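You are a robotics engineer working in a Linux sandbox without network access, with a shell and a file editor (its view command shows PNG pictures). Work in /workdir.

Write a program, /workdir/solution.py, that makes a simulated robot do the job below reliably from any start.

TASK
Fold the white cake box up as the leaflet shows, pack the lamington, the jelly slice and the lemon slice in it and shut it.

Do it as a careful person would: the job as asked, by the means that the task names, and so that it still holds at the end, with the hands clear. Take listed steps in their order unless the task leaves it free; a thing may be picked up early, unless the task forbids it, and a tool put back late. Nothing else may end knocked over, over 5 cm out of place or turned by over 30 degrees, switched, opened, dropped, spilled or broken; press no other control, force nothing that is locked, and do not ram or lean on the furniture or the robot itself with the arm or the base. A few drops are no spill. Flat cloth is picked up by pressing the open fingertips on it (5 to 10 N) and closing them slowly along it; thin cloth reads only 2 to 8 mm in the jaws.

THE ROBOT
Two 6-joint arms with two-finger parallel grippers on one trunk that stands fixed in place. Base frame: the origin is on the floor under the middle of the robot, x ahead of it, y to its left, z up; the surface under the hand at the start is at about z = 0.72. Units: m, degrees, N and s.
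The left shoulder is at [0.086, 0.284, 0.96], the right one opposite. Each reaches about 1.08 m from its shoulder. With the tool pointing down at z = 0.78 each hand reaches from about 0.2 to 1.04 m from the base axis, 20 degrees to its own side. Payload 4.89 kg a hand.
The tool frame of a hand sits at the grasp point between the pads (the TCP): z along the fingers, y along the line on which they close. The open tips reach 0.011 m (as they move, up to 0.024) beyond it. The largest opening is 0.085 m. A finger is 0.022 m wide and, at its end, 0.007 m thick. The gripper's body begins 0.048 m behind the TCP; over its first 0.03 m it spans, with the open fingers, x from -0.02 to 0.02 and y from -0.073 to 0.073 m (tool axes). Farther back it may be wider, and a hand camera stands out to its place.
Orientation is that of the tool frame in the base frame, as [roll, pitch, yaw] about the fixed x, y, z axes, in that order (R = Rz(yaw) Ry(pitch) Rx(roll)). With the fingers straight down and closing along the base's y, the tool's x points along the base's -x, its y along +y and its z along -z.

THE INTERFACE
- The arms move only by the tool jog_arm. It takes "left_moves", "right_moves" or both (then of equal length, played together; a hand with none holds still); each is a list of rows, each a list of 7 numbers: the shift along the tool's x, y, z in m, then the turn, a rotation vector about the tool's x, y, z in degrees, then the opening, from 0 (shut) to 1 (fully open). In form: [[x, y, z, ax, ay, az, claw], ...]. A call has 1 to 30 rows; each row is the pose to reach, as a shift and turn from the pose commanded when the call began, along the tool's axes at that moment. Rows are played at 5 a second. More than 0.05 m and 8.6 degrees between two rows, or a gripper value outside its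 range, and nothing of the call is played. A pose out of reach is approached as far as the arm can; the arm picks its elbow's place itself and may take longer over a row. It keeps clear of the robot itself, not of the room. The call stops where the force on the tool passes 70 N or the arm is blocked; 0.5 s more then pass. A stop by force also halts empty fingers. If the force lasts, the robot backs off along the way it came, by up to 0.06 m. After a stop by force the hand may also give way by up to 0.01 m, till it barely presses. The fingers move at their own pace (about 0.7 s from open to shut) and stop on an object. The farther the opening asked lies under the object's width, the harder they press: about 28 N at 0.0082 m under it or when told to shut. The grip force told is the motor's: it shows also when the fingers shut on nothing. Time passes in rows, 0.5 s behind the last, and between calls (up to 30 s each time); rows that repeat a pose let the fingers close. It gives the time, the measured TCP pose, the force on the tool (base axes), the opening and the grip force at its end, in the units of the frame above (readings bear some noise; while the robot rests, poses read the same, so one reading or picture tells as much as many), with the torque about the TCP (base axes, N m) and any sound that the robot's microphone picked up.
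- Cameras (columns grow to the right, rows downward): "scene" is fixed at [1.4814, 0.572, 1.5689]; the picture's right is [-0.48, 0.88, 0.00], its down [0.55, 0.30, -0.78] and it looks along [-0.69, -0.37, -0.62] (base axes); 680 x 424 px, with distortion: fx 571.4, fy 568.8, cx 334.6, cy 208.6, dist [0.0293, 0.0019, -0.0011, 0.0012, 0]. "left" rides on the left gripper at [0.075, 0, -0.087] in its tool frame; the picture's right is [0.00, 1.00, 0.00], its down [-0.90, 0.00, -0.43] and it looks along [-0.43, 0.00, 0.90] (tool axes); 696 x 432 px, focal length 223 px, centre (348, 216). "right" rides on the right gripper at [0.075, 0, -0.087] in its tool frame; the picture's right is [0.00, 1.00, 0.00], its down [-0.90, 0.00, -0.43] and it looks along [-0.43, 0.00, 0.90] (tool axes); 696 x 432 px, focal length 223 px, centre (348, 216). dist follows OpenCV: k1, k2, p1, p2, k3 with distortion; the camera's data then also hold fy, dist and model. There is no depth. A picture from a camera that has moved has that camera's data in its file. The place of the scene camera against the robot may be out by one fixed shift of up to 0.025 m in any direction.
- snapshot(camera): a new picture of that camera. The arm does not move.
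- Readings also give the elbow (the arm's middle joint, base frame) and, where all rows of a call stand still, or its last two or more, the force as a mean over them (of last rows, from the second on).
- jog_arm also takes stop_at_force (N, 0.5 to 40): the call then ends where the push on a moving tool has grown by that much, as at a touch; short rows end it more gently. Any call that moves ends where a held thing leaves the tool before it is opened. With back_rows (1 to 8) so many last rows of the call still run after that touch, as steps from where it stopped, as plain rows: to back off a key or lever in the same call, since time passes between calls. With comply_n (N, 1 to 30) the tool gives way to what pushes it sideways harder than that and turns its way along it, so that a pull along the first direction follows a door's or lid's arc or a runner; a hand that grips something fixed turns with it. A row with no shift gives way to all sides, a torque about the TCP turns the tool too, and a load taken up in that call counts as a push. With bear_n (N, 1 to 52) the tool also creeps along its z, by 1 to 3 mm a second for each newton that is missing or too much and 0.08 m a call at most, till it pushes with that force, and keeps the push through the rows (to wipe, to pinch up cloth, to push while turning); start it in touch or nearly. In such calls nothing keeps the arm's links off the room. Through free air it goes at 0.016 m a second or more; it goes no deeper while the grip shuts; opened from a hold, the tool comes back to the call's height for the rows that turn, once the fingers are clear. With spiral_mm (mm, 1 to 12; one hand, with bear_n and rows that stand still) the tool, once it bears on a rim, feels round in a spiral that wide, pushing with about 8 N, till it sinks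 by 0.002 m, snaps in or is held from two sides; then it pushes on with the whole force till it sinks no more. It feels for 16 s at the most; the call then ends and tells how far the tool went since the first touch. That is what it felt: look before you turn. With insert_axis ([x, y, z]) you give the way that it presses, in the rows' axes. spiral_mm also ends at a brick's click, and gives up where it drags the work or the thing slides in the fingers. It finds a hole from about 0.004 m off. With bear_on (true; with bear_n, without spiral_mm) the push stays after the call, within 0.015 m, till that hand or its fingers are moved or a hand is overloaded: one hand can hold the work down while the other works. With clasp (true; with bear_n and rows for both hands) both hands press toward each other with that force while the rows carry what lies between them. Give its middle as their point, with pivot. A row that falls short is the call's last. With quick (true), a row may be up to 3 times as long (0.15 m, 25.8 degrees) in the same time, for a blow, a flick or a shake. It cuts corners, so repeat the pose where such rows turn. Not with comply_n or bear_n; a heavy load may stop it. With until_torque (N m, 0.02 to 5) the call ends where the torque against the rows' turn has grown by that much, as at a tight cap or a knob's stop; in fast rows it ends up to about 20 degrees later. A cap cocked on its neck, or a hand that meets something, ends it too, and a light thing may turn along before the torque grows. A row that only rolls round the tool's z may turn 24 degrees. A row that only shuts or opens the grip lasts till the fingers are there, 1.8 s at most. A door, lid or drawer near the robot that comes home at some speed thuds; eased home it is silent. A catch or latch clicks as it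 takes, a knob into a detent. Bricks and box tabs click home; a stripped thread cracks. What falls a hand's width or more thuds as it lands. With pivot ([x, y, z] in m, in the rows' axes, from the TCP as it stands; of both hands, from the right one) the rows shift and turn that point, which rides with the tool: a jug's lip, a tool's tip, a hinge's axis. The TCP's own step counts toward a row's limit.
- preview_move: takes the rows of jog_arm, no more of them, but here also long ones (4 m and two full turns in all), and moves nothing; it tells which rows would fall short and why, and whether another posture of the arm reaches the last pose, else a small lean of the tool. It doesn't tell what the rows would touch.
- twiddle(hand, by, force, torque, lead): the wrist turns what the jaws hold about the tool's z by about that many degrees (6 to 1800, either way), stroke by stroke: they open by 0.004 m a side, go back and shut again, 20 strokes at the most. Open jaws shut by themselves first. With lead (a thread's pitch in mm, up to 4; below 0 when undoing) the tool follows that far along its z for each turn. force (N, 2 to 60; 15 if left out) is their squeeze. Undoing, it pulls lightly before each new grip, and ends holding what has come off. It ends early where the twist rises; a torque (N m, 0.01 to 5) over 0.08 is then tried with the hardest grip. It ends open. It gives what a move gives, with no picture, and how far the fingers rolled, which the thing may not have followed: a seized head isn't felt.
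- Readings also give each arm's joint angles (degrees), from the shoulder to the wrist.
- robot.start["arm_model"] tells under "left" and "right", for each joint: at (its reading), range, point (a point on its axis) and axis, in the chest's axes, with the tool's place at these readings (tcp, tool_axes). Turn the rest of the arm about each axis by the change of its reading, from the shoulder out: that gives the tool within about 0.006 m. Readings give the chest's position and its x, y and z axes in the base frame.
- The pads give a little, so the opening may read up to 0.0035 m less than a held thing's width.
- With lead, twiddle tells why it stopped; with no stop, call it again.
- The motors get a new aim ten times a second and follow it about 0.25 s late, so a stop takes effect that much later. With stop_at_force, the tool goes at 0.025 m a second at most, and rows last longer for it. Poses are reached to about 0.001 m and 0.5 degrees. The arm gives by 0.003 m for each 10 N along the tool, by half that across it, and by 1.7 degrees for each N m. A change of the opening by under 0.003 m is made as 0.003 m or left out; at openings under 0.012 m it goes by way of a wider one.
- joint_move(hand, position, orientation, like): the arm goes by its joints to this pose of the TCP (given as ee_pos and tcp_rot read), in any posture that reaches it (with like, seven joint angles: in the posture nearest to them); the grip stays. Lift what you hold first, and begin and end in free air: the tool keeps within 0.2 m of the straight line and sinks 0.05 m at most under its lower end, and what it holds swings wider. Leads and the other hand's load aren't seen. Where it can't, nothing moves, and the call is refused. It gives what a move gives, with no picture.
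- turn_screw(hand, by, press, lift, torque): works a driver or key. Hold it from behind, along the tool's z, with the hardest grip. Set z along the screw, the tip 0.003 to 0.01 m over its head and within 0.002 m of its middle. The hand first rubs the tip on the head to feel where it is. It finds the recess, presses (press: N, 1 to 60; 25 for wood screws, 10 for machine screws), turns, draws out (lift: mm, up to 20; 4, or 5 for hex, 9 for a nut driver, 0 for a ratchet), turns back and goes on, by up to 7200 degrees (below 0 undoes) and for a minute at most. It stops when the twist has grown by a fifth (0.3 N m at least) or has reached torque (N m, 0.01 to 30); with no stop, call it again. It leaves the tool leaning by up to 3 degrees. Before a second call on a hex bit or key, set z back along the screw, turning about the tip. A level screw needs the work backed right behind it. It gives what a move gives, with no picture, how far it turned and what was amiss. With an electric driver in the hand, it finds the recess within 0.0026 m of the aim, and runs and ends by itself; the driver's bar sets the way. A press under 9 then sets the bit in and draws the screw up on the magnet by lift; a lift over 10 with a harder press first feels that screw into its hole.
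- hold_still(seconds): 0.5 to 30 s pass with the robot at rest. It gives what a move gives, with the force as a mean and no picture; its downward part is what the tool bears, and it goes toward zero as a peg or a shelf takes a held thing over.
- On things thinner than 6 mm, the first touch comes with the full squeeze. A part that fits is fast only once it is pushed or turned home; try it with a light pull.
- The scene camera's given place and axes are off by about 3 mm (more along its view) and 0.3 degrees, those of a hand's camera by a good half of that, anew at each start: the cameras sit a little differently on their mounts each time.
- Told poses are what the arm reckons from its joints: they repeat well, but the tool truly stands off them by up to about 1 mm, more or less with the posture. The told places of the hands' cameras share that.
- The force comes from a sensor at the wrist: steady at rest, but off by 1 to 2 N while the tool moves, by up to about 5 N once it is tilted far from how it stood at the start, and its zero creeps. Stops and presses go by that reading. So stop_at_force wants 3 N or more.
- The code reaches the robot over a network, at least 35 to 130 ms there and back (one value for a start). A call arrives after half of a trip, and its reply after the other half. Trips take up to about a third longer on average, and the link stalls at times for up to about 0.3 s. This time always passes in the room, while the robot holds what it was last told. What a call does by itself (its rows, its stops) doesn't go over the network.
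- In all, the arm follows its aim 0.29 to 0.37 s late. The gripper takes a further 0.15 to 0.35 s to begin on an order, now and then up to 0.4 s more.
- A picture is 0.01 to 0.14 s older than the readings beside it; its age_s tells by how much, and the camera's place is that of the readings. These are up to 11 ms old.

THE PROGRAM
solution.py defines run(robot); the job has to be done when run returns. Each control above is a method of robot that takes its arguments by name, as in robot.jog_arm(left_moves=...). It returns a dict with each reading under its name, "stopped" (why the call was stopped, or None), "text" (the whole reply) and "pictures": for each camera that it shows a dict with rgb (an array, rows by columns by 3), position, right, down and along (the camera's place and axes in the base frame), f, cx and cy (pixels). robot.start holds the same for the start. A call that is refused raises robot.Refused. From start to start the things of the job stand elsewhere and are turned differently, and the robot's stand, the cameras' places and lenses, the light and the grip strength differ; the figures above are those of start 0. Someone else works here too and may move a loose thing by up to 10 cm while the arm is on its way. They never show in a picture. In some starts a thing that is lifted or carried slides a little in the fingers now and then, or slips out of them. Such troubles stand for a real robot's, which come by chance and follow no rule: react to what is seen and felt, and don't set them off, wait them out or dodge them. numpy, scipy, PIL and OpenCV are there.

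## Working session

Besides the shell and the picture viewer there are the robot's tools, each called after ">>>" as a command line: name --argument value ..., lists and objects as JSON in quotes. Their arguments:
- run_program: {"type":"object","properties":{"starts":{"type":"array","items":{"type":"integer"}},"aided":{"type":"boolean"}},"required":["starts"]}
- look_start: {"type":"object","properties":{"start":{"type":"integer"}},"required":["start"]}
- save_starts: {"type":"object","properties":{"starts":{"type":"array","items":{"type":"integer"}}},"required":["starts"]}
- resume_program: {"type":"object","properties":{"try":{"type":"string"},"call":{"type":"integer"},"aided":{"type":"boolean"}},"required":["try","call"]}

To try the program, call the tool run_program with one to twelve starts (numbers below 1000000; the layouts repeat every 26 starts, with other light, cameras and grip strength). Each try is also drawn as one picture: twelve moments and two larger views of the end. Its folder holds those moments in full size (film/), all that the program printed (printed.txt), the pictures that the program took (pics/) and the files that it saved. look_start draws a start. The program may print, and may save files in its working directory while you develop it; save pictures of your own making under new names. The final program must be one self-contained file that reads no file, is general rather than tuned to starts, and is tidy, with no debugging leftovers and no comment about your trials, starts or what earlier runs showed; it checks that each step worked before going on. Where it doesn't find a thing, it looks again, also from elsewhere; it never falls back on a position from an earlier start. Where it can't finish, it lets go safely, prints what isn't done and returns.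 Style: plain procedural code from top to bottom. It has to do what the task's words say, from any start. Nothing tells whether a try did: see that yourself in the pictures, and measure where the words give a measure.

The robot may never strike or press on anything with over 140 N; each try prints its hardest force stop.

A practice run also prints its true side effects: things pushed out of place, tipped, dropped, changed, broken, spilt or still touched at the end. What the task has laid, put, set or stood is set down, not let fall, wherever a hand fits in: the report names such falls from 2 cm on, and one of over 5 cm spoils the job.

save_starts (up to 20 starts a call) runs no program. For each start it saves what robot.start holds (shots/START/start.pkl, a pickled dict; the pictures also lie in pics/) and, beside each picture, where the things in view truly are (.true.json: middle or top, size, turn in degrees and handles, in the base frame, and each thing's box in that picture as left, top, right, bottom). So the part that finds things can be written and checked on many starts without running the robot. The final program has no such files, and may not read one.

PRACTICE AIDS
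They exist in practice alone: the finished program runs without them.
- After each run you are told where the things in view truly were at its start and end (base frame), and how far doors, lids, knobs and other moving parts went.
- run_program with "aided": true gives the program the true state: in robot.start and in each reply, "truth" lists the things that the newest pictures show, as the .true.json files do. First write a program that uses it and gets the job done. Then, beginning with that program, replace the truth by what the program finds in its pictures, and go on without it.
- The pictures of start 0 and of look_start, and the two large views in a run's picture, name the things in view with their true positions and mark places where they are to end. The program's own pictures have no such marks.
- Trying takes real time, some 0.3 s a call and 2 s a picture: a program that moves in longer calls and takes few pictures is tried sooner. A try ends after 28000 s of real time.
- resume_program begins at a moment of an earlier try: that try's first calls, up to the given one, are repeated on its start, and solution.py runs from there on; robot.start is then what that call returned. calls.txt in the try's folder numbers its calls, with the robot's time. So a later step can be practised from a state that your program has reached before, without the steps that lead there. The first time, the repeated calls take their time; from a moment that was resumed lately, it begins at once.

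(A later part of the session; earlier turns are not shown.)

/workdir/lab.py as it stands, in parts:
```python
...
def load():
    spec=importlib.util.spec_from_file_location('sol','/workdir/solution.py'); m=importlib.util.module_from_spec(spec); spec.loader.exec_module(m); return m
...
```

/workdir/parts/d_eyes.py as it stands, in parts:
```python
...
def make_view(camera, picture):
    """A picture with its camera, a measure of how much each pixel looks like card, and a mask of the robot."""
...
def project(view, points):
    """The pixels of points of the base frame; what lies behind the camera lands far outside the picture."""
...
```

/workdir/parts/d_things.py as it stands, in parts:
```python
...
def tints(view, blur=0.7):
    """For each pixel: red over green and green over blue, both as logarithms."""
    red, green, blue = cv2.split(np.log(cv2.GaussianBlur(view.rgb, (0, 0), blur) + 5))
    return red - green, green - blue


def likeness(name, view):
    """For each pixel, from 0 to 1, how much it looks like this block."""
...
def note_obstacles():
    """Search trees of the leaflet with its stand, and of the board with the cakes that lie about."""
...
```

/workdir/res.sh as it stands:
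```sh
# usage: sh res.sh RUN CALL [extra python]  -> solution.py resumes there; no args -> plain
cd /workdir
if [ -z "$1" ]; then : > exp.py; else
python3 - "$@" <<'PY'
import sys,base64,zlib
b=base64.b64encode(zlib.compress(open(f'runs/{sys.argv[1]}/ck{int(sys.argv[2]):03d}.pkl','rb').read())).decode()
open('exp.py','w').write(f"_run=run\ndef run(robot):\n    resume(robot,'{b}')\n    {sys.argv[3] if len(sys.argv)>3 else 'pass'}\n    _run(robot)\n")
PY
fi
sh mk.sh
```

>>> resume_program --try "041_start30" --call 294 --aided true

```text
start 30: the program ran to its end; ended at 916 s after 133 calls; force stops 0; side effects: none; picture: runs/042_start30/film.png
truly, at the start (base frame, m): white cake box middle [0.721, 0.145, 0.721], turned 16.0 degrees; lamington middle [0.987, 0.142, 0.743], turned 28.0 degrees; white cake box inside top [0.721, 0.146, 0.723], turned 16.0 degrees; jelly slice middle [0.957, 0.211, 0.742], turned 21.0 degrees; lemon slice middle [0.927, 0.279, 0.742], turned 26.0 degrees; cake box leaflet middle [0.659, -0.255, 0.853], turned -180.0 degrees; white cake box left lid wing middle [0.566, 0.334, 0.721], turned to 0.0 degrees (shut 90.0, open 0.0); white cake box left front ear middle [0.648, 0.007, 0.721], turned to -0.0 degrees (shut 90.0, open 0.0); white cake box lid middle [0.66, 0.357, 0.721], turned to 0.0 degrees (shut 90.0, open 0.0); white cake box left back ear middle [0.586, 0.223, 0.721], turned to 0.0 degrees (shut 90.0, open 0.0); white cake box back wall middle [0.69, 0.254, 0.721], turned to -0.0 degrees (shut 90.0, open 0.0); white cake box lid flap middle [0.632, 0.457, 0.721], turned to -0.0 degrees (shut 90.0, open 0.0); white cake box right lid wing middle [0.753, 0.388, 0.721], turned to 0.0 degrees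 (shut 90.0, open 0.0); white cake box inner wall middle [0.769, -0.021, 0.721], turned to -0.0 degrees (shut 90.0, open 0.0); white cake box wall top middle [0.761, 0.007, 0.721], turned to -0.0 degrees (shut 90.0, open 0.0); white cake box left side middle [0.617, 0.115, 0.721], turned to -0.0 degrees (shut 90.0, open 0.0)
truly, at the end (base frame, m): white cake box middle [0.613, 0.0, 0.721], turned 75.0 degrees; lamington middle [0.988, 0.142, 0.743], turned 27.0 degrees; white cake box inside top [0.611, 0.001, 0.723], turned 75.0 degrees; jelly slice middle [0.958, 0.21, 0.742], turned 21.0 degrees; lemon slice middle [0.926, 0.28, 0.742], turned 26.0 degrees; cake box leaflet middle [0.659, -0.255, 0.853], turned -180.0 degrees; small serving board middle [0.957, 0.211, 0.725], turned 24.0 degrees; white cake box left side middle [0.591, -0.079, 0.748], turned to 88.8 degrees (shut 90.0, open 0.0); white cake box left lid wing middle [0.412, -0.023, 0.818], turned to 93.2 degrees (shut 90.0, open 0.0); white cake box left back ear middle [0.52, -0.029, 0.749], turned to 91.9 degrees (shut 90.0, open 0.0); white cake box right side middle [0.635, 0.079, 0.748], turned to 88.8 degrees (shut 90.0, open 0.0); white cake box wall top middle [0.693, -0.022, 0.775], turned to 81.2 degrees (shut 90.0, open 0.0); dusting cloth middle [0.822, -0.512, 0.773], its own corners [[0.719, -0.405, 0.774], [0.713, -0.609, 0.773], [0.919, -0.616, 0.773], [0.925, -0.411, 0.774]], 100% lying open
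truly, parts that move: white cake box left lid wing turns from 90 (shut) to 0 (open) degrees: 0 at the start, 0 to 159.1 on the way, 93.2 at the end; white cake box left front ear turns from 90 (shut) to 0 (open) degrees: -0 at the start, -25.6 to 153 on the way, 89.6 at the end; white cake box lid turns from 90 (shut) to 0 (open) degrees: 0 at the start, -0.3 to 9 on the way, -0.3 at the end; white cake box left back ear turns from 90 (shut) to 0 (open) degrees: 0 at the start, -25.6 to 159.1 on the way, 91.9 at the end; white cake box back wall turns from 90 (shut) to 0 (open) degrees: -0 at the start, -0.1 to 86.3 on the way, 35.7 at the end; white cake box lid flap turns from 90 (shut) to 0 (open) degrees: -0 at the start, -0 to 117.7 on the way, 65.8 at the end; white cake box right lid wing turns from 90 (shut) to 0 (open) degrees: 0 at the start, 0 to 160.3 on the way, 93.9 at the end; white cake box inner wall turns from 90 (shut) to 0 (open) degrees: -0 at the start, -0 to 109.4 on the way, 98 at the end
 
805     truth [0.958, 0.21, 0.757] [0.07, 0.038, 0.025] [0.745, 0.77] True
806     down gap 33.9 F 0.9 
808 jelly slice mode 1 rep 1
810     33.4 gap 33.6 F 1.0 
811     wait gap 33.6 F 1.5 
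812     wait gap 33.6 F 2.0 
813     wait gap 33.6 F 1.8 
815     up gap 33.6 F 1.1 
816     wait gap 33.6 F 1.3 
816     truth [0.957, 0.211, 0.757] [0.07, 0.038, 0.025] [0.745, 0.77] True
818     down gap 33.6 F 1.8 
820 jelly slice mode 1 rep 2
822     33.4 gap 33.1 F 2.6 
823     wait gap 33.1 F 2.4 
824     wait gap 33.1 F 1.7 
825     wait gap 33.1 F 2.2 
827     up gap 33.1 F 2.0 
828     wait gap 33.1 F 2.3 
828     truth [0.958, 0.21, 0.757] [0.07, 0.038, 0.025] [0.745, 0.77] True
830     down gap 33.1 F 1.6 
832 jelly slice mode 1 rep 3
834     33.4 gap 33.1 F 2.3 
835     wait gap 33.1 F 1.8 
836     wait gap 33.1 F 1.6 
837     wait gap 33.1 F 2.0 
838     up gap 33.1 F 2.5 
840     wait gap 33.1 F 2.0 
840     truth [0.958, 0.21, 0.757] [0.07, 0.038, 0.025] [0.745, 0.769] True
842     down gap 33.1 F 2.3 
850   see#77 lemon slice [928.5 281.5  26.5] base 10 score 1.00 err [-1.5 -2.5 -0.5] z [0.73, 0.753] tilt 0
856 lemon slice mode 2 rep 0
858     40 gap 40.0 F 0.1 
859     33.4 gap 34.5 F 3.0 
860     wait gap 34.5 F 2.5 
862     wait gap 34.5 F 2.8 
863     wait gap 34.5 F 3.0 
864     up gap 34.5 F 2.7 
866     wait gap 34.5 F 2.6 
866     truth [0.926, 0.28, 0.756] [0.07, 0.038, 0.023] [0.744, 0.768] True
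867     down gap 34.5 F 3.0 
869 lemon slice mode 2 rep 1
871     40 gap 40.0 F 0.1 
873     33.4 gap 34.5 F 2.9 
874     wait gap 34.5 F 3.4 
875     wait gap 34.5 F 3.3 
876     wait gap 34.5 F 3.4 
877     up gap 34.5 F 2.5 
879     wait gap 34.5 F 3.5 
879     truth [0.926, 0.28, 0.756] [0.07, 0.038, 0.023] [0.744, 0.768] True
881     down gap 34.5 F 3.0 
882 lemon slice mode 2 rep 2
884     40 gap 40.0 F 0.1 
886     33.4 gap 34.5 F 2.5 
887     wait gap 34.5 F 3.0 
888     wait gap 33.9 F 2.9 
889     wait gap 33.9 F 2.9 
891     up gap 33.9 F 2.5 
892     wait gap 33.9 F 3.1 
892     truth [0.926, 0.281, 0.756] [0.07, 0.038, 0.023] [0.744, 0.767] True
894     down gap 33.9 F 3.0 
896 lemon slice mode 2 rep 3
898     40 gap 40.0 F 0.1 
899     33.4 gap 33.9 F 2.9 
900     wait gap 33.9 F 3.1 
902     wait gap 33.9 F 2.9 
903     wait gap 33.9 F 2.7 
904     up gap 33.9 F 2.4 
906     wait gap 33.9 F 3.1 
906     truth [0.926, 0.28, 0.756] [0.07, 0.038, 0.023] [0.745, 0.768] True
907     down gap 33.9 F 3.0 
The box is folded, packed and shut.
```

```bash
cd /workdir && head -78 runs/042_start30/printed.txt | cut -c1-110 | awk '/mode/{printf "\n%s: ",$0;next} /truth/{printf "[%s %s] ",$9,$10;next} /gap/{printf "%s %s/%s%s  ",$2,$4,$6,($7?"*":"");next} {printf "<%s> ", substr($0,1,40)}'
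```

```text
<720 travel dip 3.0 3> <726   see#75 lamington [988.5 142.5  27.> 
732 lamington mode 0 rep 0: 36.5 36.8/0.9  <   >> ['stopped in row 3 (left hand): th> 33.4 34.5/0.6*  wait 33.9/0.9  wait 33.9/1.1  wait 33.9/1.3  up 33.9/1.2  wait 33.9/1.4  [[0.745, 0.771]] down 33.9/0.9  
745 lamington mode 0 rep 1: 36.5 36.8/0.1  33.4 33.6/1.8  wait 33.6/1.5  wait 33.6/2.1  wait 33.6/1.3  up 33.6/1.5  wait 33.6/1.7  [[0.744, 0.77]] down 33.6/1.7  
758 lamington mode 0 rep 2: 36.5 36.5/0.2  33.4 33.1/1.9  wait 33.1/2.0  wait 33.1/2.5  wait 33.1/1.5  up 33.1/1.7  wait 33.1/1.5  [[0.744, 0.77]] down 33.1/2.1  
771 lamington mode 0 rep 3: 36.5 36.8/0.1  33.4 32.8/1.7  wait 32.8/2.1  wait 32.8/2.6  wait 32.8/1.7  up 32.8/1.8  wait 32.8/1.9  [[0.744, 0.77]] down 32.8/1.1  <791   see#76 jelly slice [958.5 211.   2> 
796 jelly slice mode 1 rep 0: <   >> ['stopped in row 3 (left hand): th> 33.4 34.5/1.0*  wait 34.5/1.3  wait 34.5/1.1  wait 34.5/0.4  up 34.5/0.6  wait 34.5/0.7  [[0.745, 0.77]] down 33.9/0.9  
808 jelly slice mode 1 rep 1: 33.4 33.6/1.0  wait 33.6/1.5  wait 33.6/2.0  wait 33.6/1.8  up 33.6/1.1  wait 33.6/1.3  [[0.745, 0.77]] down 33.6/1.8  
820 jelly slice mode 1 rep 2: 33.4 33.1/2.6  wait 33.1/2.4  wait 33.1/1.7  wait 33.1/2.2  up 33.1/2.0  wait 33.1/2.3  [[0.745, 0.77]] down 33.1/1.6  
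832 jelly slice mode 1 rep 3: 33.4 33.1/2.3  wait 33.1/1.8  wait 33.1/1.6  wait 33.1/2.0  up 33.1/2.5  
```

```bash
cd /workdir; sh res.sh >/dev/null; cat lab.py; cat tmp/v.py; grep -n "see#7[4-9]\|see#8[0-2]" runs/041_start28/printed.txt | cut -c1-150
```

```text
# offline access to kept pictures
import pickle,glob,cv2,numpy as np,importlib.util
def load():
    spec=importlib.util.spec_from_file_location('sol','/workdir/solution.py'); m=importlib.util.module_from_spec(spec); spec.loader.exec_module(m); return m
def recs(run):
    out=[]
    for f in sorted(glob.glob(f'/workdir/runs/{run}/keep*.pkl')):
        r=pickle.load(open(f,'rb'))
        for p in r['pics'].values(): p['rgb']=cv2.imdecode(p['rgb'],1)
        out.append(r)
    return out
def sheet(ims,nc,sc=1.0,path='/workdir/tmp/m.png'):
    h,w=max(i.shape[0] for i in ims),max(i.shape[1] for i in ims)
    W=np.zeros((h*((len(ims)+nc-1)//nc),w*nc,3),'u1')
    for k,i in enumerate(ims): W[h*(k//nc):h*(k//nc)+i.shape[0],w*(k%nc):w*(k%nc)+i.shape[1]]=i if i.ndim==3 else i[...,None]
    cv2.imwrite(path,cv2.resize(W,None,fx=sc,fy=sc,interpolation=cv2.INTER_AREA if sc<1 else cv2.INTER_CUBIC)[...,::-1])
STARTS=[0,1,3,4,7,8,9,11,13,15,21,22]
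def setup(m,n):
    S=m.S; m.read_arm_model(pickle.load(open(f'/workdir/shots/{n%26}/start.pkl','rb')))
    S.table=720.0; S.folds={}; S.obstacles={}; S.mounts={c:np.zeros(6) for c in m.CAMERAS}; S.T={}; S.fresh=set()
def views(m,R,tags=None):
    out=[]
    for r in R:
        if tags is None or r['tag'] in tags:
            m.S.pose=r['pose']; out+=[m.make_view(c,p) for c,p in r['pics'].items()]
    return out
def truth(m,R):
    S=m.S; S.T={}
    for r in R:
        for T in r['truth'].values():
            for t in T: S.T[m.short(t['name'])]=t
    S.fresh=set(S.T); return m.truth_box()
def draw(m,view,f=None,sc=1):
    im=view.rgb.copy(); im[~view.free]=im[~view.free]*0.5+[0,0,70]; im=cv2.resize(im.clip(0,255).astype('u1'),None,fx=sc,fy=sc,interpolation=cv2.INTER_CUBIC)
    if f is not None:
        for p,h in zip(f.pixels[f.shows],f.hit[f.shows]): cv2.circle(im,tuple((((p+0.5)*sc-0.5)*16).round().astype(int)),20,(0,255,0) if h else (255,0,255),-1,shift=4)
    return im
def rec(run,k):
    r=pickle.load(open(f'/workdir/runs/{run}/keep{k:03d}.pkl','rb'))
    for p in r['pics'].values(): p['rgb']=cv2.imdecode(p['rgb'],1)
    return r
def restore(m,run,*ks):
    """state as at picture ks[0]; views of pictures ks"""
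    S=m.S; R=[rec(run,k) for k in ks]; vars(S).update(R[0]['state']); S.T=R[-1]['T']; S.last={'time_s':R[0]['time']}; S.kept=ks[-1]
    S.fresh={m.short(t['name']) for r in R for T in r['truth'].values() for t in T}; S.obstacles={}
    if hasattr(S,'blocks'): m.note_obstacles()
    pics={c:p for r in R for c,p in r['pics'].items()}
    class Rb:
        def snapshot(s,camera): return {'pictures':pics}
    S.robot=Rb()
    return m.look(list(pics))
def true_state(m):
    S=m.S; S.box=m.truth_box(); S.folds={k:v['now'] for k,v in S.T.items() if 'now' in v and k in m.PANELS}
import sys; sys.path.insert(0,'/workdir'); import lab,numpy as np
m=lab.load(); S=m.S; run=sys.argv[1]; ims=[]
for k in sys.argv[2:]:
    V=lab.restore(m,run,int(k))
    if 'box' in S.T: lab.true_state(m)
    f=m.fit_edges(V,lambda v:m.box_edges(S.box,S.folds),[0.],[1.],(5,))[1]; o=f[0].offsets[f[0].shows]
    print(k,V[0].camera,m.share_found(f),'offsets',np.nanpercentile(o,[10,50,90]),'nan',np.isnan(o).sum(),{c:v.round(2) for c,v in S.mounts.items() if c==V[0].camera})
    ims.append(lab.draw(m,V[0],f[0]))
lab.sheet(ims,2)
142:779   see#74 lemon slice [918.  113.5  -9.5] base 10 score 1.00 err [-1.   0.5 -0.5] z [0.73, 0.753] tilt 0
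144:794   see#75 l   0.53/34 err(1.4,-1.6,-0.0) 
145:794   see#75 l  SEARCH 0.46/46 err(43.3,0.5,4.4) 
148:814   see#76 l   0.90/134 err(0.4,-0.4,-0.1) 
149:814   see#77 lemon slice [915.5 107.  -14.5] base 10 score -0.00 err [2.5 7.  4.5] z [0.73, 0.753] tilt 0
150:817   see#79 lemon slice [918.  114.5 -10.5] base 10 score 1.00 err [ 0.  -0.5  0.5] z [0.73, 0.753] tilt 0
154:820   see#80 lemon slice [917.5 113.5  -9.5] base 10 score 1.00 err [ 0.5  0.5 -0.5] z [0.73, 0.753] tilt 0
157:836   see#81 l   0.68/34 err(0.4,-0.6,1.6) 
158:836   see#81 l  SEARCH 0.40/50 err(27.5,-0.2,1.8) 
161:856   see#82 l   0.89/133 err(0.2,-0.2,-0.1) 
```

```bash
cd /workdir && python3 - <<'E'
import lab,pickle,cv2,numpy as np
m=lab.load(); S=m.S
out=[]
for run,k,name in (('041_start35',79,'lemon slice'),('041_start35',75,'lamington'),('041_start28',73,'jelly slice')):
    r=pickle.load(open(f'runs/{run}/keep{k:03d}.pkl','rb')); vars(S).update(r['state']); m.note_obstacles()
    c,p=next(iter(r['pics'].items())); p=dict(p); p['rgb']=cv2.imdecode(p['rgb'],1); v=m.make_view(c,p)
    like=m.likeness(name,v)
    t=r['T'][name]; px=m.project(v,1000*np.array([t['centre']])+[0,0,12])[0].astype(int)
    red,yel=m.tints(v); print(name,p['rgb'][px[1],px[0]],red[px[1],px[0]],yel[px[1],px[0]])
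    out.append(np.hstack([p['rgb'][...,::-1],cv2.cvtColor((like*255).astype(np.uint8),cv2.COLOR_GRAY2BGR)]))
cv2.imwrite('tmp/m.png',np.vstack(out))
E
```

```text
lemon slice [230 235 170] -0.015539646 0.3113432
lamington [92 73 59] 0.17784882 0.15812016
jelly slice [130  69  61] 0.60343075 0.110313416
```

View /workdir/tmp/m.png

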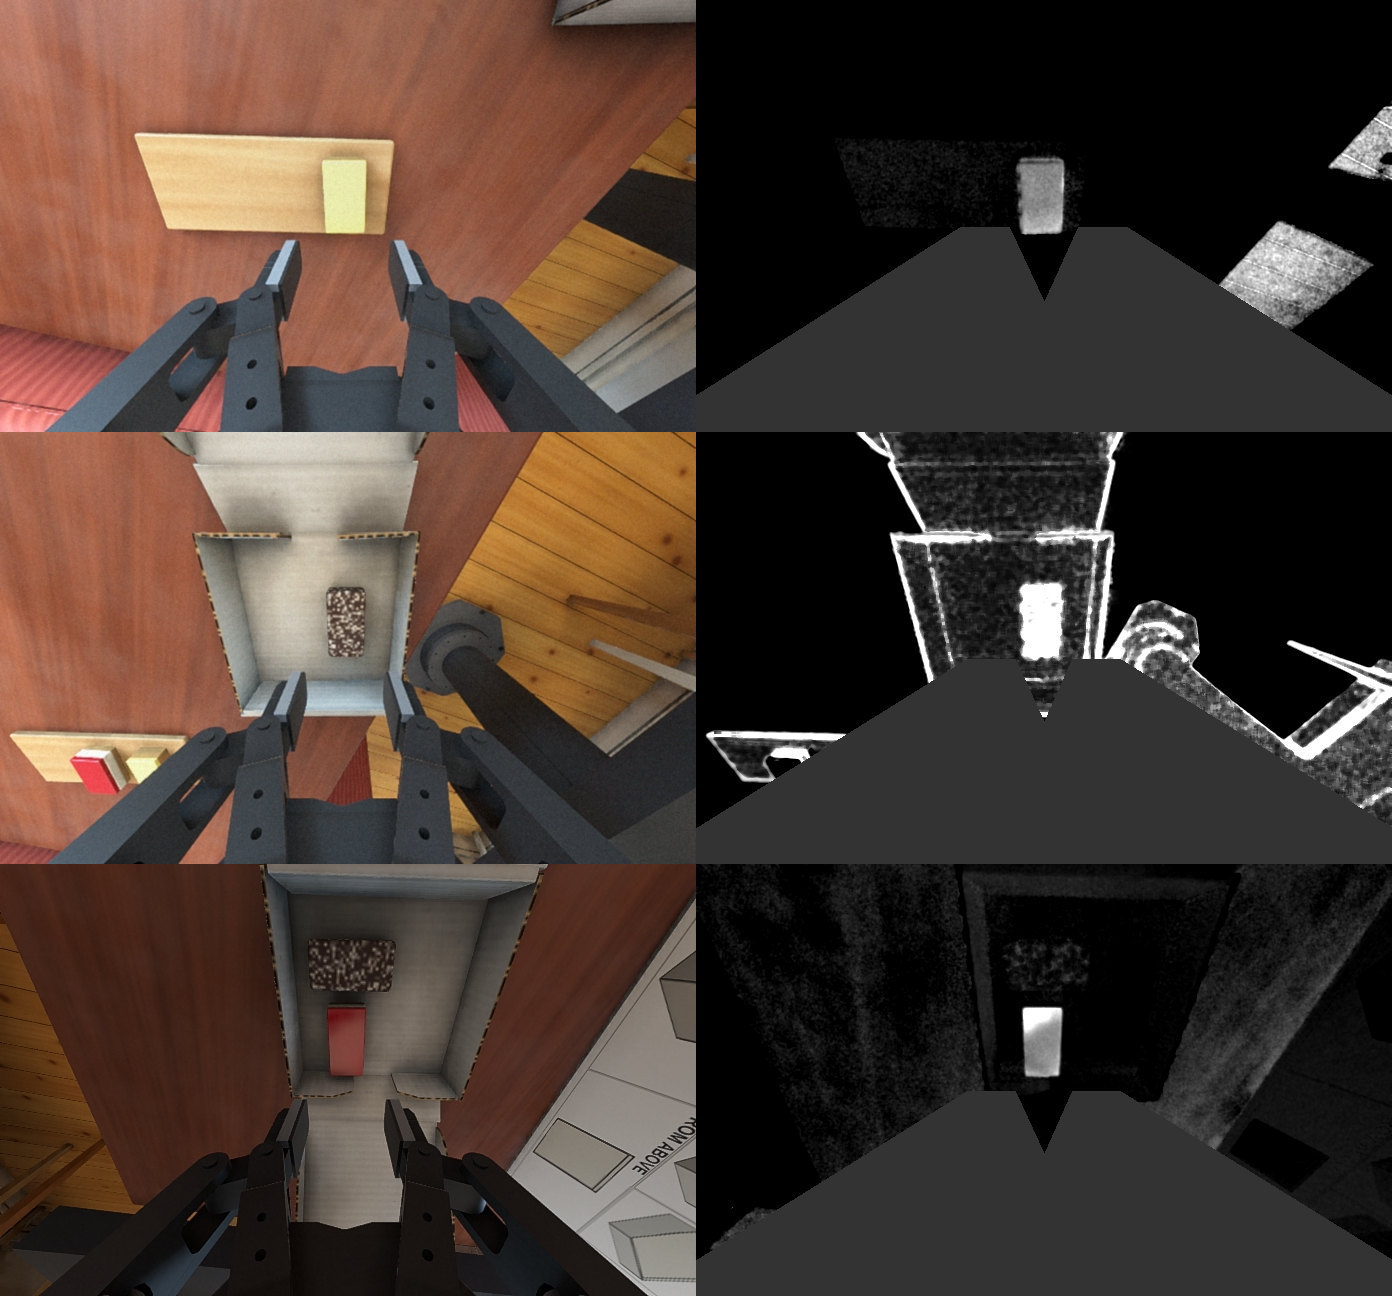

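```bash
cd /workdir && wc -l parts/* && cat res.sh mk.sh && cat parts/a_head.py parts/b_arm.py
```

```text
   138 parts/a_head.py
   300 parts/b_arm.py
    85 parts/c_box.py
   285 parts/d_eyes.py
   114 parts/d_things.py
   200 parts/d_view.py
    49 parts/dev.py
     1 parts/dev_model.py
    38 parts/dev_truth.py
   331 parts/e_fold.py
   100 parts/f_lid.py
   166 parts/f_pack.py
   119 parts/f_room.py
    94 parts/f_zmain.py
  2020 total
# usage: sh res.sh RUN CALL [extra python]  -> solution.py resumes there; no args -> plain
cd /workdir
if [ -z "$1" ]; then : > exp.py; else
python3 - "$@" <<'PY'
import sys,base64,zlib
b=base64.b64encode(zlib.compress(open(f'runs/{sys.argv[1]}/ck{int(sys.argv[2]):03d}.pkl','rb').read())).decode()
open('exp.py','w').write(f"_run=run\ndef run(robot):\n    resume(robot,'{b}')\n    {sys.argv[3] if len(sys.argv)>3 else 'pass'}\n    _run(robot)\n")
PY
fi
sh mk.sh
cd /workdir; cat parts/a_head.py parts/b_arm.py parts/c_box.py $(ls parts/d_*.py) parts/e_fold.py $(ls parts/f_*.py 2>/dev/null) parts/dev.py parts/dev_model.py parts/dev_truth.py exp.py > solution.py; python3 -m py_compile solution.py; date
"""Fold the cake box as its leaflet shows, pack the three cakes and shut the lid.

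Lengths are in mm and angles in degrees, except where the robot's own metres are converted.
The box frame has its origin on the table under the middle of the box's floor, X toward the
front wall, Y to the left of that and Z up.  A pose of a hand is the 7-vector
[x, y, z, yaw, lean_x, lean_y, grip] in the base frame: the TCP, the bearing of the side that
carries the camera, the lean of the wrist away from the vertical, and the opening (0 to 1).
"""
import itertools
import re
from types import SimpleNamespace

import cv2
import numpy as np
from scipy import ndimage, optimize
from scipy.spatial import cKDTree
from scipy.spatial.transform import Rotation

HANDS = ("left", "right")
CAMERAS = (*HANDS, "scene")
UP = np.array([0.0, 0.0, 1.0])

# The blank.
CARD = 3.0          # thickness
HALF_X = 86.5       # floor, middle to the creases of the front and back walls
HALF_Y = 81.5       # floor, middle to the creases of the sides
WALL = 53.0         # height of the walls
EAR_X = 83.0        # middle of a side to the crease of an ear
TOP = 6.8           # width of the front wall's top
INNER = 50.0        # inner wall without its tabs
LID = 163.0
LID_HALF = 77.0
WING = 44.0
FLAP = 43.0
NOSE_X = -HALF_X - WALL - LID   # crease of the flap in the flat blank

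S = SimpleNamespace()   # what the program knows of the robot and the table


class Failed(Exception):
    """A step that could not be done."""


# ---------------------------------------------------------------- geometry

def sind(angle):
    return np.sin(np.radians(angle))


def cosd(angle):
    return np.cos(np.radians(angle))


def heading(angle):
    """The level unit vector with this bearing."""
    return np.array([cosd(angle), sind(angle), 0.0])


def bearing(vector):
    return np.degrees(np.arctan2(vector[1], vector[0]))


def wrap(angle):
    return (angle + 180.0) % 360.0 - 180.0


def turn_about(axis, angle):
    return cv2.Rodrigues(np.asarray(axis, float) * np.radians(angle))[0]


def to_base(points, place=None):
    """Points of the box frame (or of the frame at place = x, y, yaw) in the base frame."""
    x, y, yaw = S.box if place is None else place
    return np.asarray(points, float) @ turn_about(UP, yaw).T + [x, y, S.table]


def to_box(points, place=None):
    x, y, yaw = S.box if place is None else place
    return (np.asarray(points, float) - [x, y, S.table]) @ turn_about(UP, yaw)


def other(hand):
    return HANDS[1 - HANDS.index(hand)]


def tool_axes(poses):
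    """The rotation matrix of the tool for one pose or many."""
    poses = np.asarray(poses, float)
    axes = [turn_about((-lean_y, lean_x, 0), 1) @ turn_about(UP, yaw) * [1, -1, -1]
            for yaw, lean_x, lean_y in poses.reshape(-1, 7)[:, 3:6]]
    return np.reshape(axes, (*poses.shape[:-1], 3, 3))


def tip_reach(grip):
    """How far the fingertips stand beyond the TCP at this opening."""
    return np.interp(grip, [0, 0.25, 0.5, 0.75, 1], [24, 23.6, 21.6, 17.6, 11])


def pose_at(point, yaw, lean=(0, 0, 0), grip=0.0, part=(0, 0), place=None):
    """The pose that puts the fingertips on a point (or many such); point, yaw and lean are in the box frame.

    part is the spot of the fingertips that is meant, along the tool's x and y from their middle.
    """
    turn = (S.box if place is None else place)[2]
    pose = np.zeros((*np.shape(yaw), 7))
    pose[..., 3], pose[..., 6] = np.add(yaw, turn), grip
    pose[..., 4:6] = (np.asarray(lean, float) @ turn_about(UP, turn).T)[..., :2]
    pose[..., :3] = to_base(point, place) - tool_axes(pose) @ [part[0], part[1], tip_reach(grip)]
    return pose


def raised(pose, height):
    """The same pose with the TCP this high over the table, unless it is higher already."""
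    pose = np.array(pose, float)
    pose[..., 2] = np.maximum(pose[..., 2], S.table + height)
    return pose


def drawn_back(pose, distance, grip=None):
    """The same pose, this far back along the fingers, and perhaps with another opening."""
    pose = np.array(pose, float)
    pose[:3] -= distance * tool_axes(pose)[:, 2]
    pose[6] = pose[6] if grip is None else grip
    return pose


def shifted(pose, old, new):
    """A pose (or many) taken along with a thing that goes from one place to another."""
    pose, turn = np.array(pose, float), new[2] - old[2]
    pose[..., :3] = to_base(to_box(pose[..., :3], old), new)
    pose[..., 3] += turn
    pose[..., 4:6] = pose[..., 4:6] @ turn_about(UP, turn)[:2, :2].T
    return pose


def apart(old, new):
    """About how far a thing's points move between two places."""
    return np.linalg.norm(np.subtract(new, old) * [1, 1, 2], axis=-1)


# ---------------------------------------------------------------- the arms' shape

# Spheres (x, y, z, radius) in the tool frame: the fingers shut and open, then the rigid rest.
FINGERS_SHUT = np.array([[0, 2, 12, 12], [0, 4, -6, 13], [0, 15, -25, 18], [0, 28, -45, 21], [0, 42, -65, 22]], float)
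FINGERS_OPEN = np.array([[0, 46, 0, 12], [0, 48, -18, 13], [0, 55, -36, 18], [0, 54, -56, 21], [0, 50, -78, 22]], float)
HAND_BODY = np.array([[0, 0, -72, 28], [0, 12, -100, 37], [0, -12, -100, 37], [0, 0, -135, 42], [0, 0, -170, 42],
                      [0, 0, -205, 42], [0, 0, -242, 48], [0, 0, -265, 42], [82, 0, -100, 27], [52, 0, -120, 18],
                      [-46, 0, -84, 27], [-46, 0, -116, 27], [-40, 0, -178, 14]], float)
STAND = (184.0, 830.0)      # a hand keeps ahead of this x or over this z, to be clear of the beam that carries the arms
FINGER_SPHERES = 2 * len(FINGERS_SHUT)
HAND_SPHERES = FINGER_SPHERES + len(HAND_BODY)


def read_arm_model(start):
    """The link lengths and the shoulder of each arm, from the robot's own model."""
    S.arm = {}
    for hand in HANDS:
        model = start["arm_model"][hand]
        point = 1000 * (np.array(model["point"]) @ np.array(start["chest axes"]) + start["chest position"])
        tcp = 1000 * (np.array(model["tcp"]) @ np.array(start["chest axes"]) + start["chest position"])
        across = np.array(model["axis"][1]) @ np.array(start["chest axes"])
        offsets = (point - point[0]) @ across
        flat = point - np.outer(offsets, across)
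        wrist = np.array(model["axis"][5]) @ np.array(start["chest axes"])
        neck = abs((point[6] - point[5]) @ wrist)
        centre = point[5] + wrist * ((point[6] - point[5]) @ wrist)
        S.arm[hand] = SimpleNamespace(
            base=point[0], offsets=offsets, neck=neck, tool=np.linalg.norm(tcp - centre),
            upper=np.linalg.norm(flat[3] - flat[1]), fore=np.linalg.norm(flat[4] - flat[3]))


def arm_spheres(hand, poses):
    """Spheres that cover the arm at each pose, the wrist's roll, and the reach that is left."""
    arm = S.arm[hand]
    poses = np.atleast_2d(poses)
    axes = tool_axes(poses)
    x, z = axes[:, :, 0], axes[:, :, 2]
    centre = poses[:, :3] - arm.tool * z
    span = centre - arm.base
    radius = np.maximum(np.hypot(span[:, 0], span[:, 1]), 1.2 * abs(arm.offsets[5]))
    swing = np.arctan2(span[:, 1], span[:, 0]) - np.arcsin(arm.offsets[5] / radius)
    ahead = np.stack([np.cos(swing), np.sin(swing), 0 * swing], 1)
    across = np.cross(UP, ahead)
    neck = np.cross(z, across)
    neck /= np.linalg.norm(neck, axis=1, keepdims=True)
    knuckle = centre - arm.neck * neck
    wrist = knuckle + (arm.offsets[4] - arm.offsets[5]) * across
    roll = np.degrees(np.arctan2(np.sum(np.cross(neck, x) * z, 1), -np.sum(neck * x, 1)))
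    out, high = np.sum((wrist - arm.base) * ahead, 1), wrist[:, 2] - arm.base[2]
    stretch = np.hypot(out, high)
    rise = np.arctan2(high, out) + np.arccos(np.clip(
        (arm.upper ** 2 + stretch ** 2 - arm.fore ** 2) / (2 * arm.upper * stretch), -1, 1))
    elbow = arm.base + arm.upper * (np.cos(rise)[:, None] * ahead + np.sin(rise)[:, None] * UP)
    grip = poses[:, 6, None, None]
    fingers = FINGERS_SHUT * (1 - grip) + FINGERS_OPEN * grip
    local = np.concatenate([fingers, fingers * [1, -1, 1, 1], np.broadcast_to(HAND_BODY, (len(poses), *HAND_BODY.shape))], 1)
    centres = [poses[:, None, :3] + np.einsum("nij,nkj->nki", axes, local[:, :, :3])]
    radii = list(local[0, :, 3])
    outward = np.sign(arm.offsets[4] - arm.offsets[5]) * across
    for a, b, count, size in ((centre, knuckle - 20 * neck, 4, 45), (knuckle, wrist + 20 * outward, 5, 45),
                              (wrist, elbow + arm.offsets[3] * across, 9, 46),
                              (elbow + arm.offsets[1] * across, arm.base + arm.offsets[1] * across, 7, 62)):
        share = np.linspace(0, 1, count)[None, :, None]
        centres.append(a[:, None] * (1 - share) + b[:, None] * share)
        radii += [size] * count
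    spare = np.minimum(arm.upper + arm.fore - stretch, stretch - 180)
    return SimpleNamespace(centres=np.concatenate(centres, 1), radii=np.array(radii), roll=roll,
                           spare=spare, swing=np.degrees(swing))


def unwound(hand, path):
    """The path with its yaw written so that plain interpolation keeps the wrist's roll in range."""
    path = np.array(path, float, ndmin=2)
    arm = arm_spheres(hand, path)
    path[:, 3] += 360 * np.round((arm.swing + 180 + arm.roll - path[:, 3]) / 360)
    return path


def room_clearance(arm, touched=()):
    """At each pose, the room of an arm from its limits and the things about; fingers that are down need table under them."""
    tips = arm.centres[:, [0, len(FINGERS_SHUT)]]
    room = [4 * (171 - np.abs(arm.roll)), arm.spare - 8,
            (arm.centres[:, FINGER_SPHERES:, 2] - arm.radii[FINGER_SPHERES:]).min(1) - S.table - 10,
            ((arm.centres[..., ::2] - STAND).max(2) - arm.radii)[:, :HAND_SPHERES].min(1),
            np.where(tips[..., 2] < S.table + 20, on_table(tips) - 10, 100).min(1)]
    return np.min(room + [clearance(arm, tree) for name, tree in S.obstacles.items() if name not in touched], 0)


def path_clearance(arm):
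    """The same along a path, on which the wrist cannot roll through its stop."""
    return np.where(np.abs(np.diff(arm.roll, prepend=arm.roll[0])) > 180, -100.0, room_clearance(arm))


def clearance(arm, tree, first=0):
    """At each pose, the room between an arm (from this sphere on) and the points of a search tree."""
    if tree is None:
        return np.full(len(arm.centres), 100.0)
    distance = tree.query(arm.centres[:, first:], distance_upper_bound=100)[0]
    return (np.minimum(distance, 100) - arm.radii[first:]).min(1)


def mutual_clearance(one, two):
    """At each pose, the room between two arms; one of them may stand still."""
    distance = np.linalg.norm(one.centres[:, :, None] - two.centres[:, None], axis=3)
    return (distance - one.radii[:, None] - two.radii).min((1, 2))


def filled(path, step=25.0, turn=12.0):
    """The path with poses put in, so that no two lie farther apart than this."""
    path = np.array(path, float, ndmin=2)
    rows = [path[0]]
    for a, b in zip(path, path[1:]):
        count = int(np.ceil(max(np.linalg.norm(b[:3] - a[:3]) / step, np.linalg.norm(b[3:6] - a[3:6]) / turn, 1)))
        rows += [a + (b - a) * k / count for k in range(1, count + 1)]
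    return np.array(rows)


# ---------------------------------------------------------------- moving

def measured_pose(hand):
    axes = Rotation.from_euler("xyz", S.last[hand + "_tcp_rot"], degrees=True).as_matrix()
    hinge = np.cross(UP, -axes[:, 2])
    tilt = np.degrees(np.arctan2(np.linalg.norm(hinge), -axes[2, 2]))
    hinge /= max(np.linalg.norm(hinge), 1e-9)
    yaw = bearing(turn_about(hinge, -tilt) @ axes[:, 0])
    pose = [*(1000 * np.array(S.last[hand + "_ee_pos"])), yaw, hinge[1] * tilt, -hinge[0] * tilt, S.pose[hand][6]]
    return unwound(hand, pose)[0]


def fingertip(hand, part=(0, 0)):
    """Where the fingertips are, in the box frame."""
    pose = measured_pose(hand)
    return to_box(pose[:3] + tool_axes(pose) @ [part[0], part[1], tip_reach(pose[6])])


def gap_of(hand):
    return 1000 * S.last[hand + "_width"]


def force(hand):
    """The force on the tool, in the axes of the box."""
    return np.array(S.last[hand + "_force"]) @ turn_about(UP, S.box[2])


def play(rows, **options):
    """Play rows of poses, given for one hand or both; tell why the robot stopped, if it did, and note in which row."""
    count = max(len(poses) for poses in rows.values())
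    rows = {hand: np.array([*poses, *[poses[-1]] * (count - len(poses))]) for hand, poses in rows.items()}
    for chunk in np.array_split(np.arange(count), int(np.ceil(count / 30))):
        moves = {}
        for hand, poses in rows.items():
            axes = tool_axes(S.pose[hand])
            shifts = (poses[chunk, :3] - S.pose[hand][:3]) @ axes / 1000
            turns = Rotation.from_matrix(axes.T @ tool_axes(poses[chunk])).as_rotvec(degrees=True)
            moves[hand + "_moves"] = np.column_stack([shifts, turns, np.clip(poses[chunk, 6], 0, 1)]).tolist()
        try:
            S.last = S.robot.jog_arm(**moves, **options)
        except S.robot.Refused as refusal:
            raise Failed(f"a move was refused: {refusal}")
        trace()
        stopped = S.last["stopped"]
        row = re.search(r"row (\d+)", stopped or "")
        S.row = chunk[:int(row[1])][-1] if row else chunk[-1]
        for hand, poses in rows.items():
            S.pose[hand] = poses[S.row].copy()
            if stopped or "bear_n" in options:
                S.pose[hand] = measured_pose(hand)
        short = [hand for hand in rows if f"{hand} hand out of reach" in S.last["text"]]
        for hand in short:
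            if np.linalg.norm(measured_pose(hand)[:3] - S.pose[hand][:3]) > 2:
                S.pose[hand], stopped = measured_pose(hand), stopped or "out of reach"
        if stopped:
            return stopped
    return None


def glide_rows(start, goal, speed):
    """Rows from start to goal (for any number of hands) that speed up and slow down gently."""
    need = max(max(np.linalg.norm(goal[hand][:3] - start[hand][:3]) / speed,
                   np.linalg.norm(goal[hand][3:6] - start[hand][3:6]) / 8.0) for hand in goal)
    ramp = np.array([0.2, 0.5, 0.8])
    for count in itertools.count(2):
        pace = np.minimum(np.r_[ramp, np.ones(count)][:count], np.r_[ramp, np.ones(count)][:count][::-1])
        if pace.sum() >= need:
            break
    share = (np.cumsum(pace) / pace.sum())[:, None]
    return {hand: start[hand] * (1 - share) + goal[hand] * share for hand in goal}


def glide(legs, speed=42.0):
    """Move through free air, in straight legs; each leg gives the goal of one hand or both."""
    hands = [hand for hand in HANDS if any(hand in leg for leg in legs)]
    now = {hand: S.pose[hand] for hand in hands}
    calls = [{hand: [] for hand in hands}]
    for leg in legs:
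        goal = {hand: unwound(hand, leg[hand])[0] if hand in leg else now[hand] for hand in hands}
        if all(np.abs(goal[hand] - now[hand]).max() < 0.01 for hand in hands):
            continue
        rows = glide_rows(now, goal, speed)
        if len(calls[-1][hands[0]]) + len(rows[hands[0]]) > 30:
            calls.append({hand: [] for hand in hands})
        for hand in hands:
            calls[-1][hand] += list(rows[hand])
        now = goal
    for rows in calls:
        stopped = hands and rows[hands[0]] and play(rows)
        if stopped:
            raise Failed("a hand was stopped on its way: " + stopped)


def stroke(hand, path, step=5.0, **options):
    """Follow a path of poses at an even, slow pace; card that turns between the fingers is no reason to stop."""
    rows = filled([S.pose[hand], *unwound(hand, path)], step, 7.0)[1:]
    for _ in range(8):
        stopped = play({hand: rows}, **options)
        if not stopped or "left the tool" not in stopped:
            break
        rows = filled([S.pose[hand], *rows[S.row:]], step, 7.0)[1:]
    if stopped and "stop_at_force" not in options:
        raise Failed("a hand was stopped at work: " + stopped)
    return stopped


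def resync(hands=HANDS):
    """In free air: take over the measured pose where a push has left the commanded one unknown."""
    for hand in hands:
        pose = measured_pose(hand)
        if np.linalg.norm(pose[:3] - S.pose[hand][:3]) > 1.5 or np.linalg.norm(pose[3:6] - S.pose[hand][3:6]) > 0.8:
            S.pose[hand] = pose


def route_dip(start, legs, margin=25.0):
    """How much tighter than the margin a route gets, apart from leaving a tight start or nearing a tight end."""
    now, poses = dict(start), {hand: [] for hand in HANDS}
    for leg in legs:
        goal = {**now, **leg}
        count = 1 + max(len(filled([now[hand], goal[hand]])) for hand in HANDS)
        for hand in HANDS:
            poses[hand] += list(np.linspace(now[hand], goal[hand], count))
        now = goal
    arms, card = [arm_spheres(hand, np.array(poses[hand])) for hand in HANDS], standing_card()
    room = np.minimum([mutual_clearance(*arms), *(path_clearance(arm) for arm in arms),
                       *(clearance(arm, card) + 10 for arm in arms)], margin)
    level = np.minimum(np.maximum.accumulate(room, 1), np.maximum.accumulate(room[:, ::-1], 1)[:, ::-1])
    return (level - room).max()


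def parked(hand, height=330.0):
    """A pose high up on the hand's own side, out of the other's way."""
    side = np.sign(S.arm[hand].base[1])
    return unwound(hand, [520, side * 330, S.table + height, 180, 0, 0, S.pose[hand][6]])[0]


def overhead(hand, pose, height):
    """The pose raised to this height, and drawn toward the shoulder where it would be out of reach up there."""
    pose = raised(pose, height)
    short = 30 - arm_spheres(hand, pose).spare[0]
    if short > 0 and pose[0] > 450:
        pose[:3] += 1.1 * short * heading(bearing(S.arm[hand].base - pose[:3]))
    return pose


def routes(start, goals, low):
    """Ways to these goals, the simple ones first; a hand without a goal stays where it is."""
    for height in (*low, S.over, S.over + 100, max(S.over + 150, 380)):
        lifted = {hand: overhead(hand, start[hand], height) for hand in goals}
        above = {hand: overhead(hand, goals[hand], height) for hand in goals}
        aside = {hand: parked(hand, max(height, 330)) for hand in goals}
        yield [lifted, above, goals]
        if len(goals) == 1:
            yield [lifted, aside, above, goals]
            continue
        for a, b in (HANDS, HANDS[::-1]):
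            yield [lifted, {a: above[a]}, {b: above[b]}, goals]
            yield [lifted, {a: aside[a]}, {b: above[b]}, {a: above[a]}, goals]
        yield [lifted, aside, above, goals]
        for (a, b), (c, d) in itertools.product((HANDS, HANDS[::-1]), repeat=2):
            yield [{a: lifted[a]}, {a: aside[a]}, {b: lifted[b]}, {b: aside[b]},
                   {c: above[c]}, {c: goals[c]}, {d: above[d]}, {d: goals[d]}]


def travel(goals, *low, speed=42.0):
    """Bring one hand or both to these poses, over the box and clear of each other and the leaflet."""
    resync(goals)
    start = {hand: S.pose[hand] for hand in HANDS}
    best = (np.inf, None)
    for route in routes(start, {hand: unwound(hand, goal)[0] for hand, goal in goals.items()}, low):
        dip = route_dip(start, route)
        if dip < best[0]:
            best = (dip, route)
        if dip < 5:
            break
    if best[0] > 1 or len(best[1]) > 3:
        note("travel dip", best[0], len(best[1]))
    if best[0] > 20:
        raise Failed("no free way for the hands")
    glide(best[1], speed)
    resync(goals)
```

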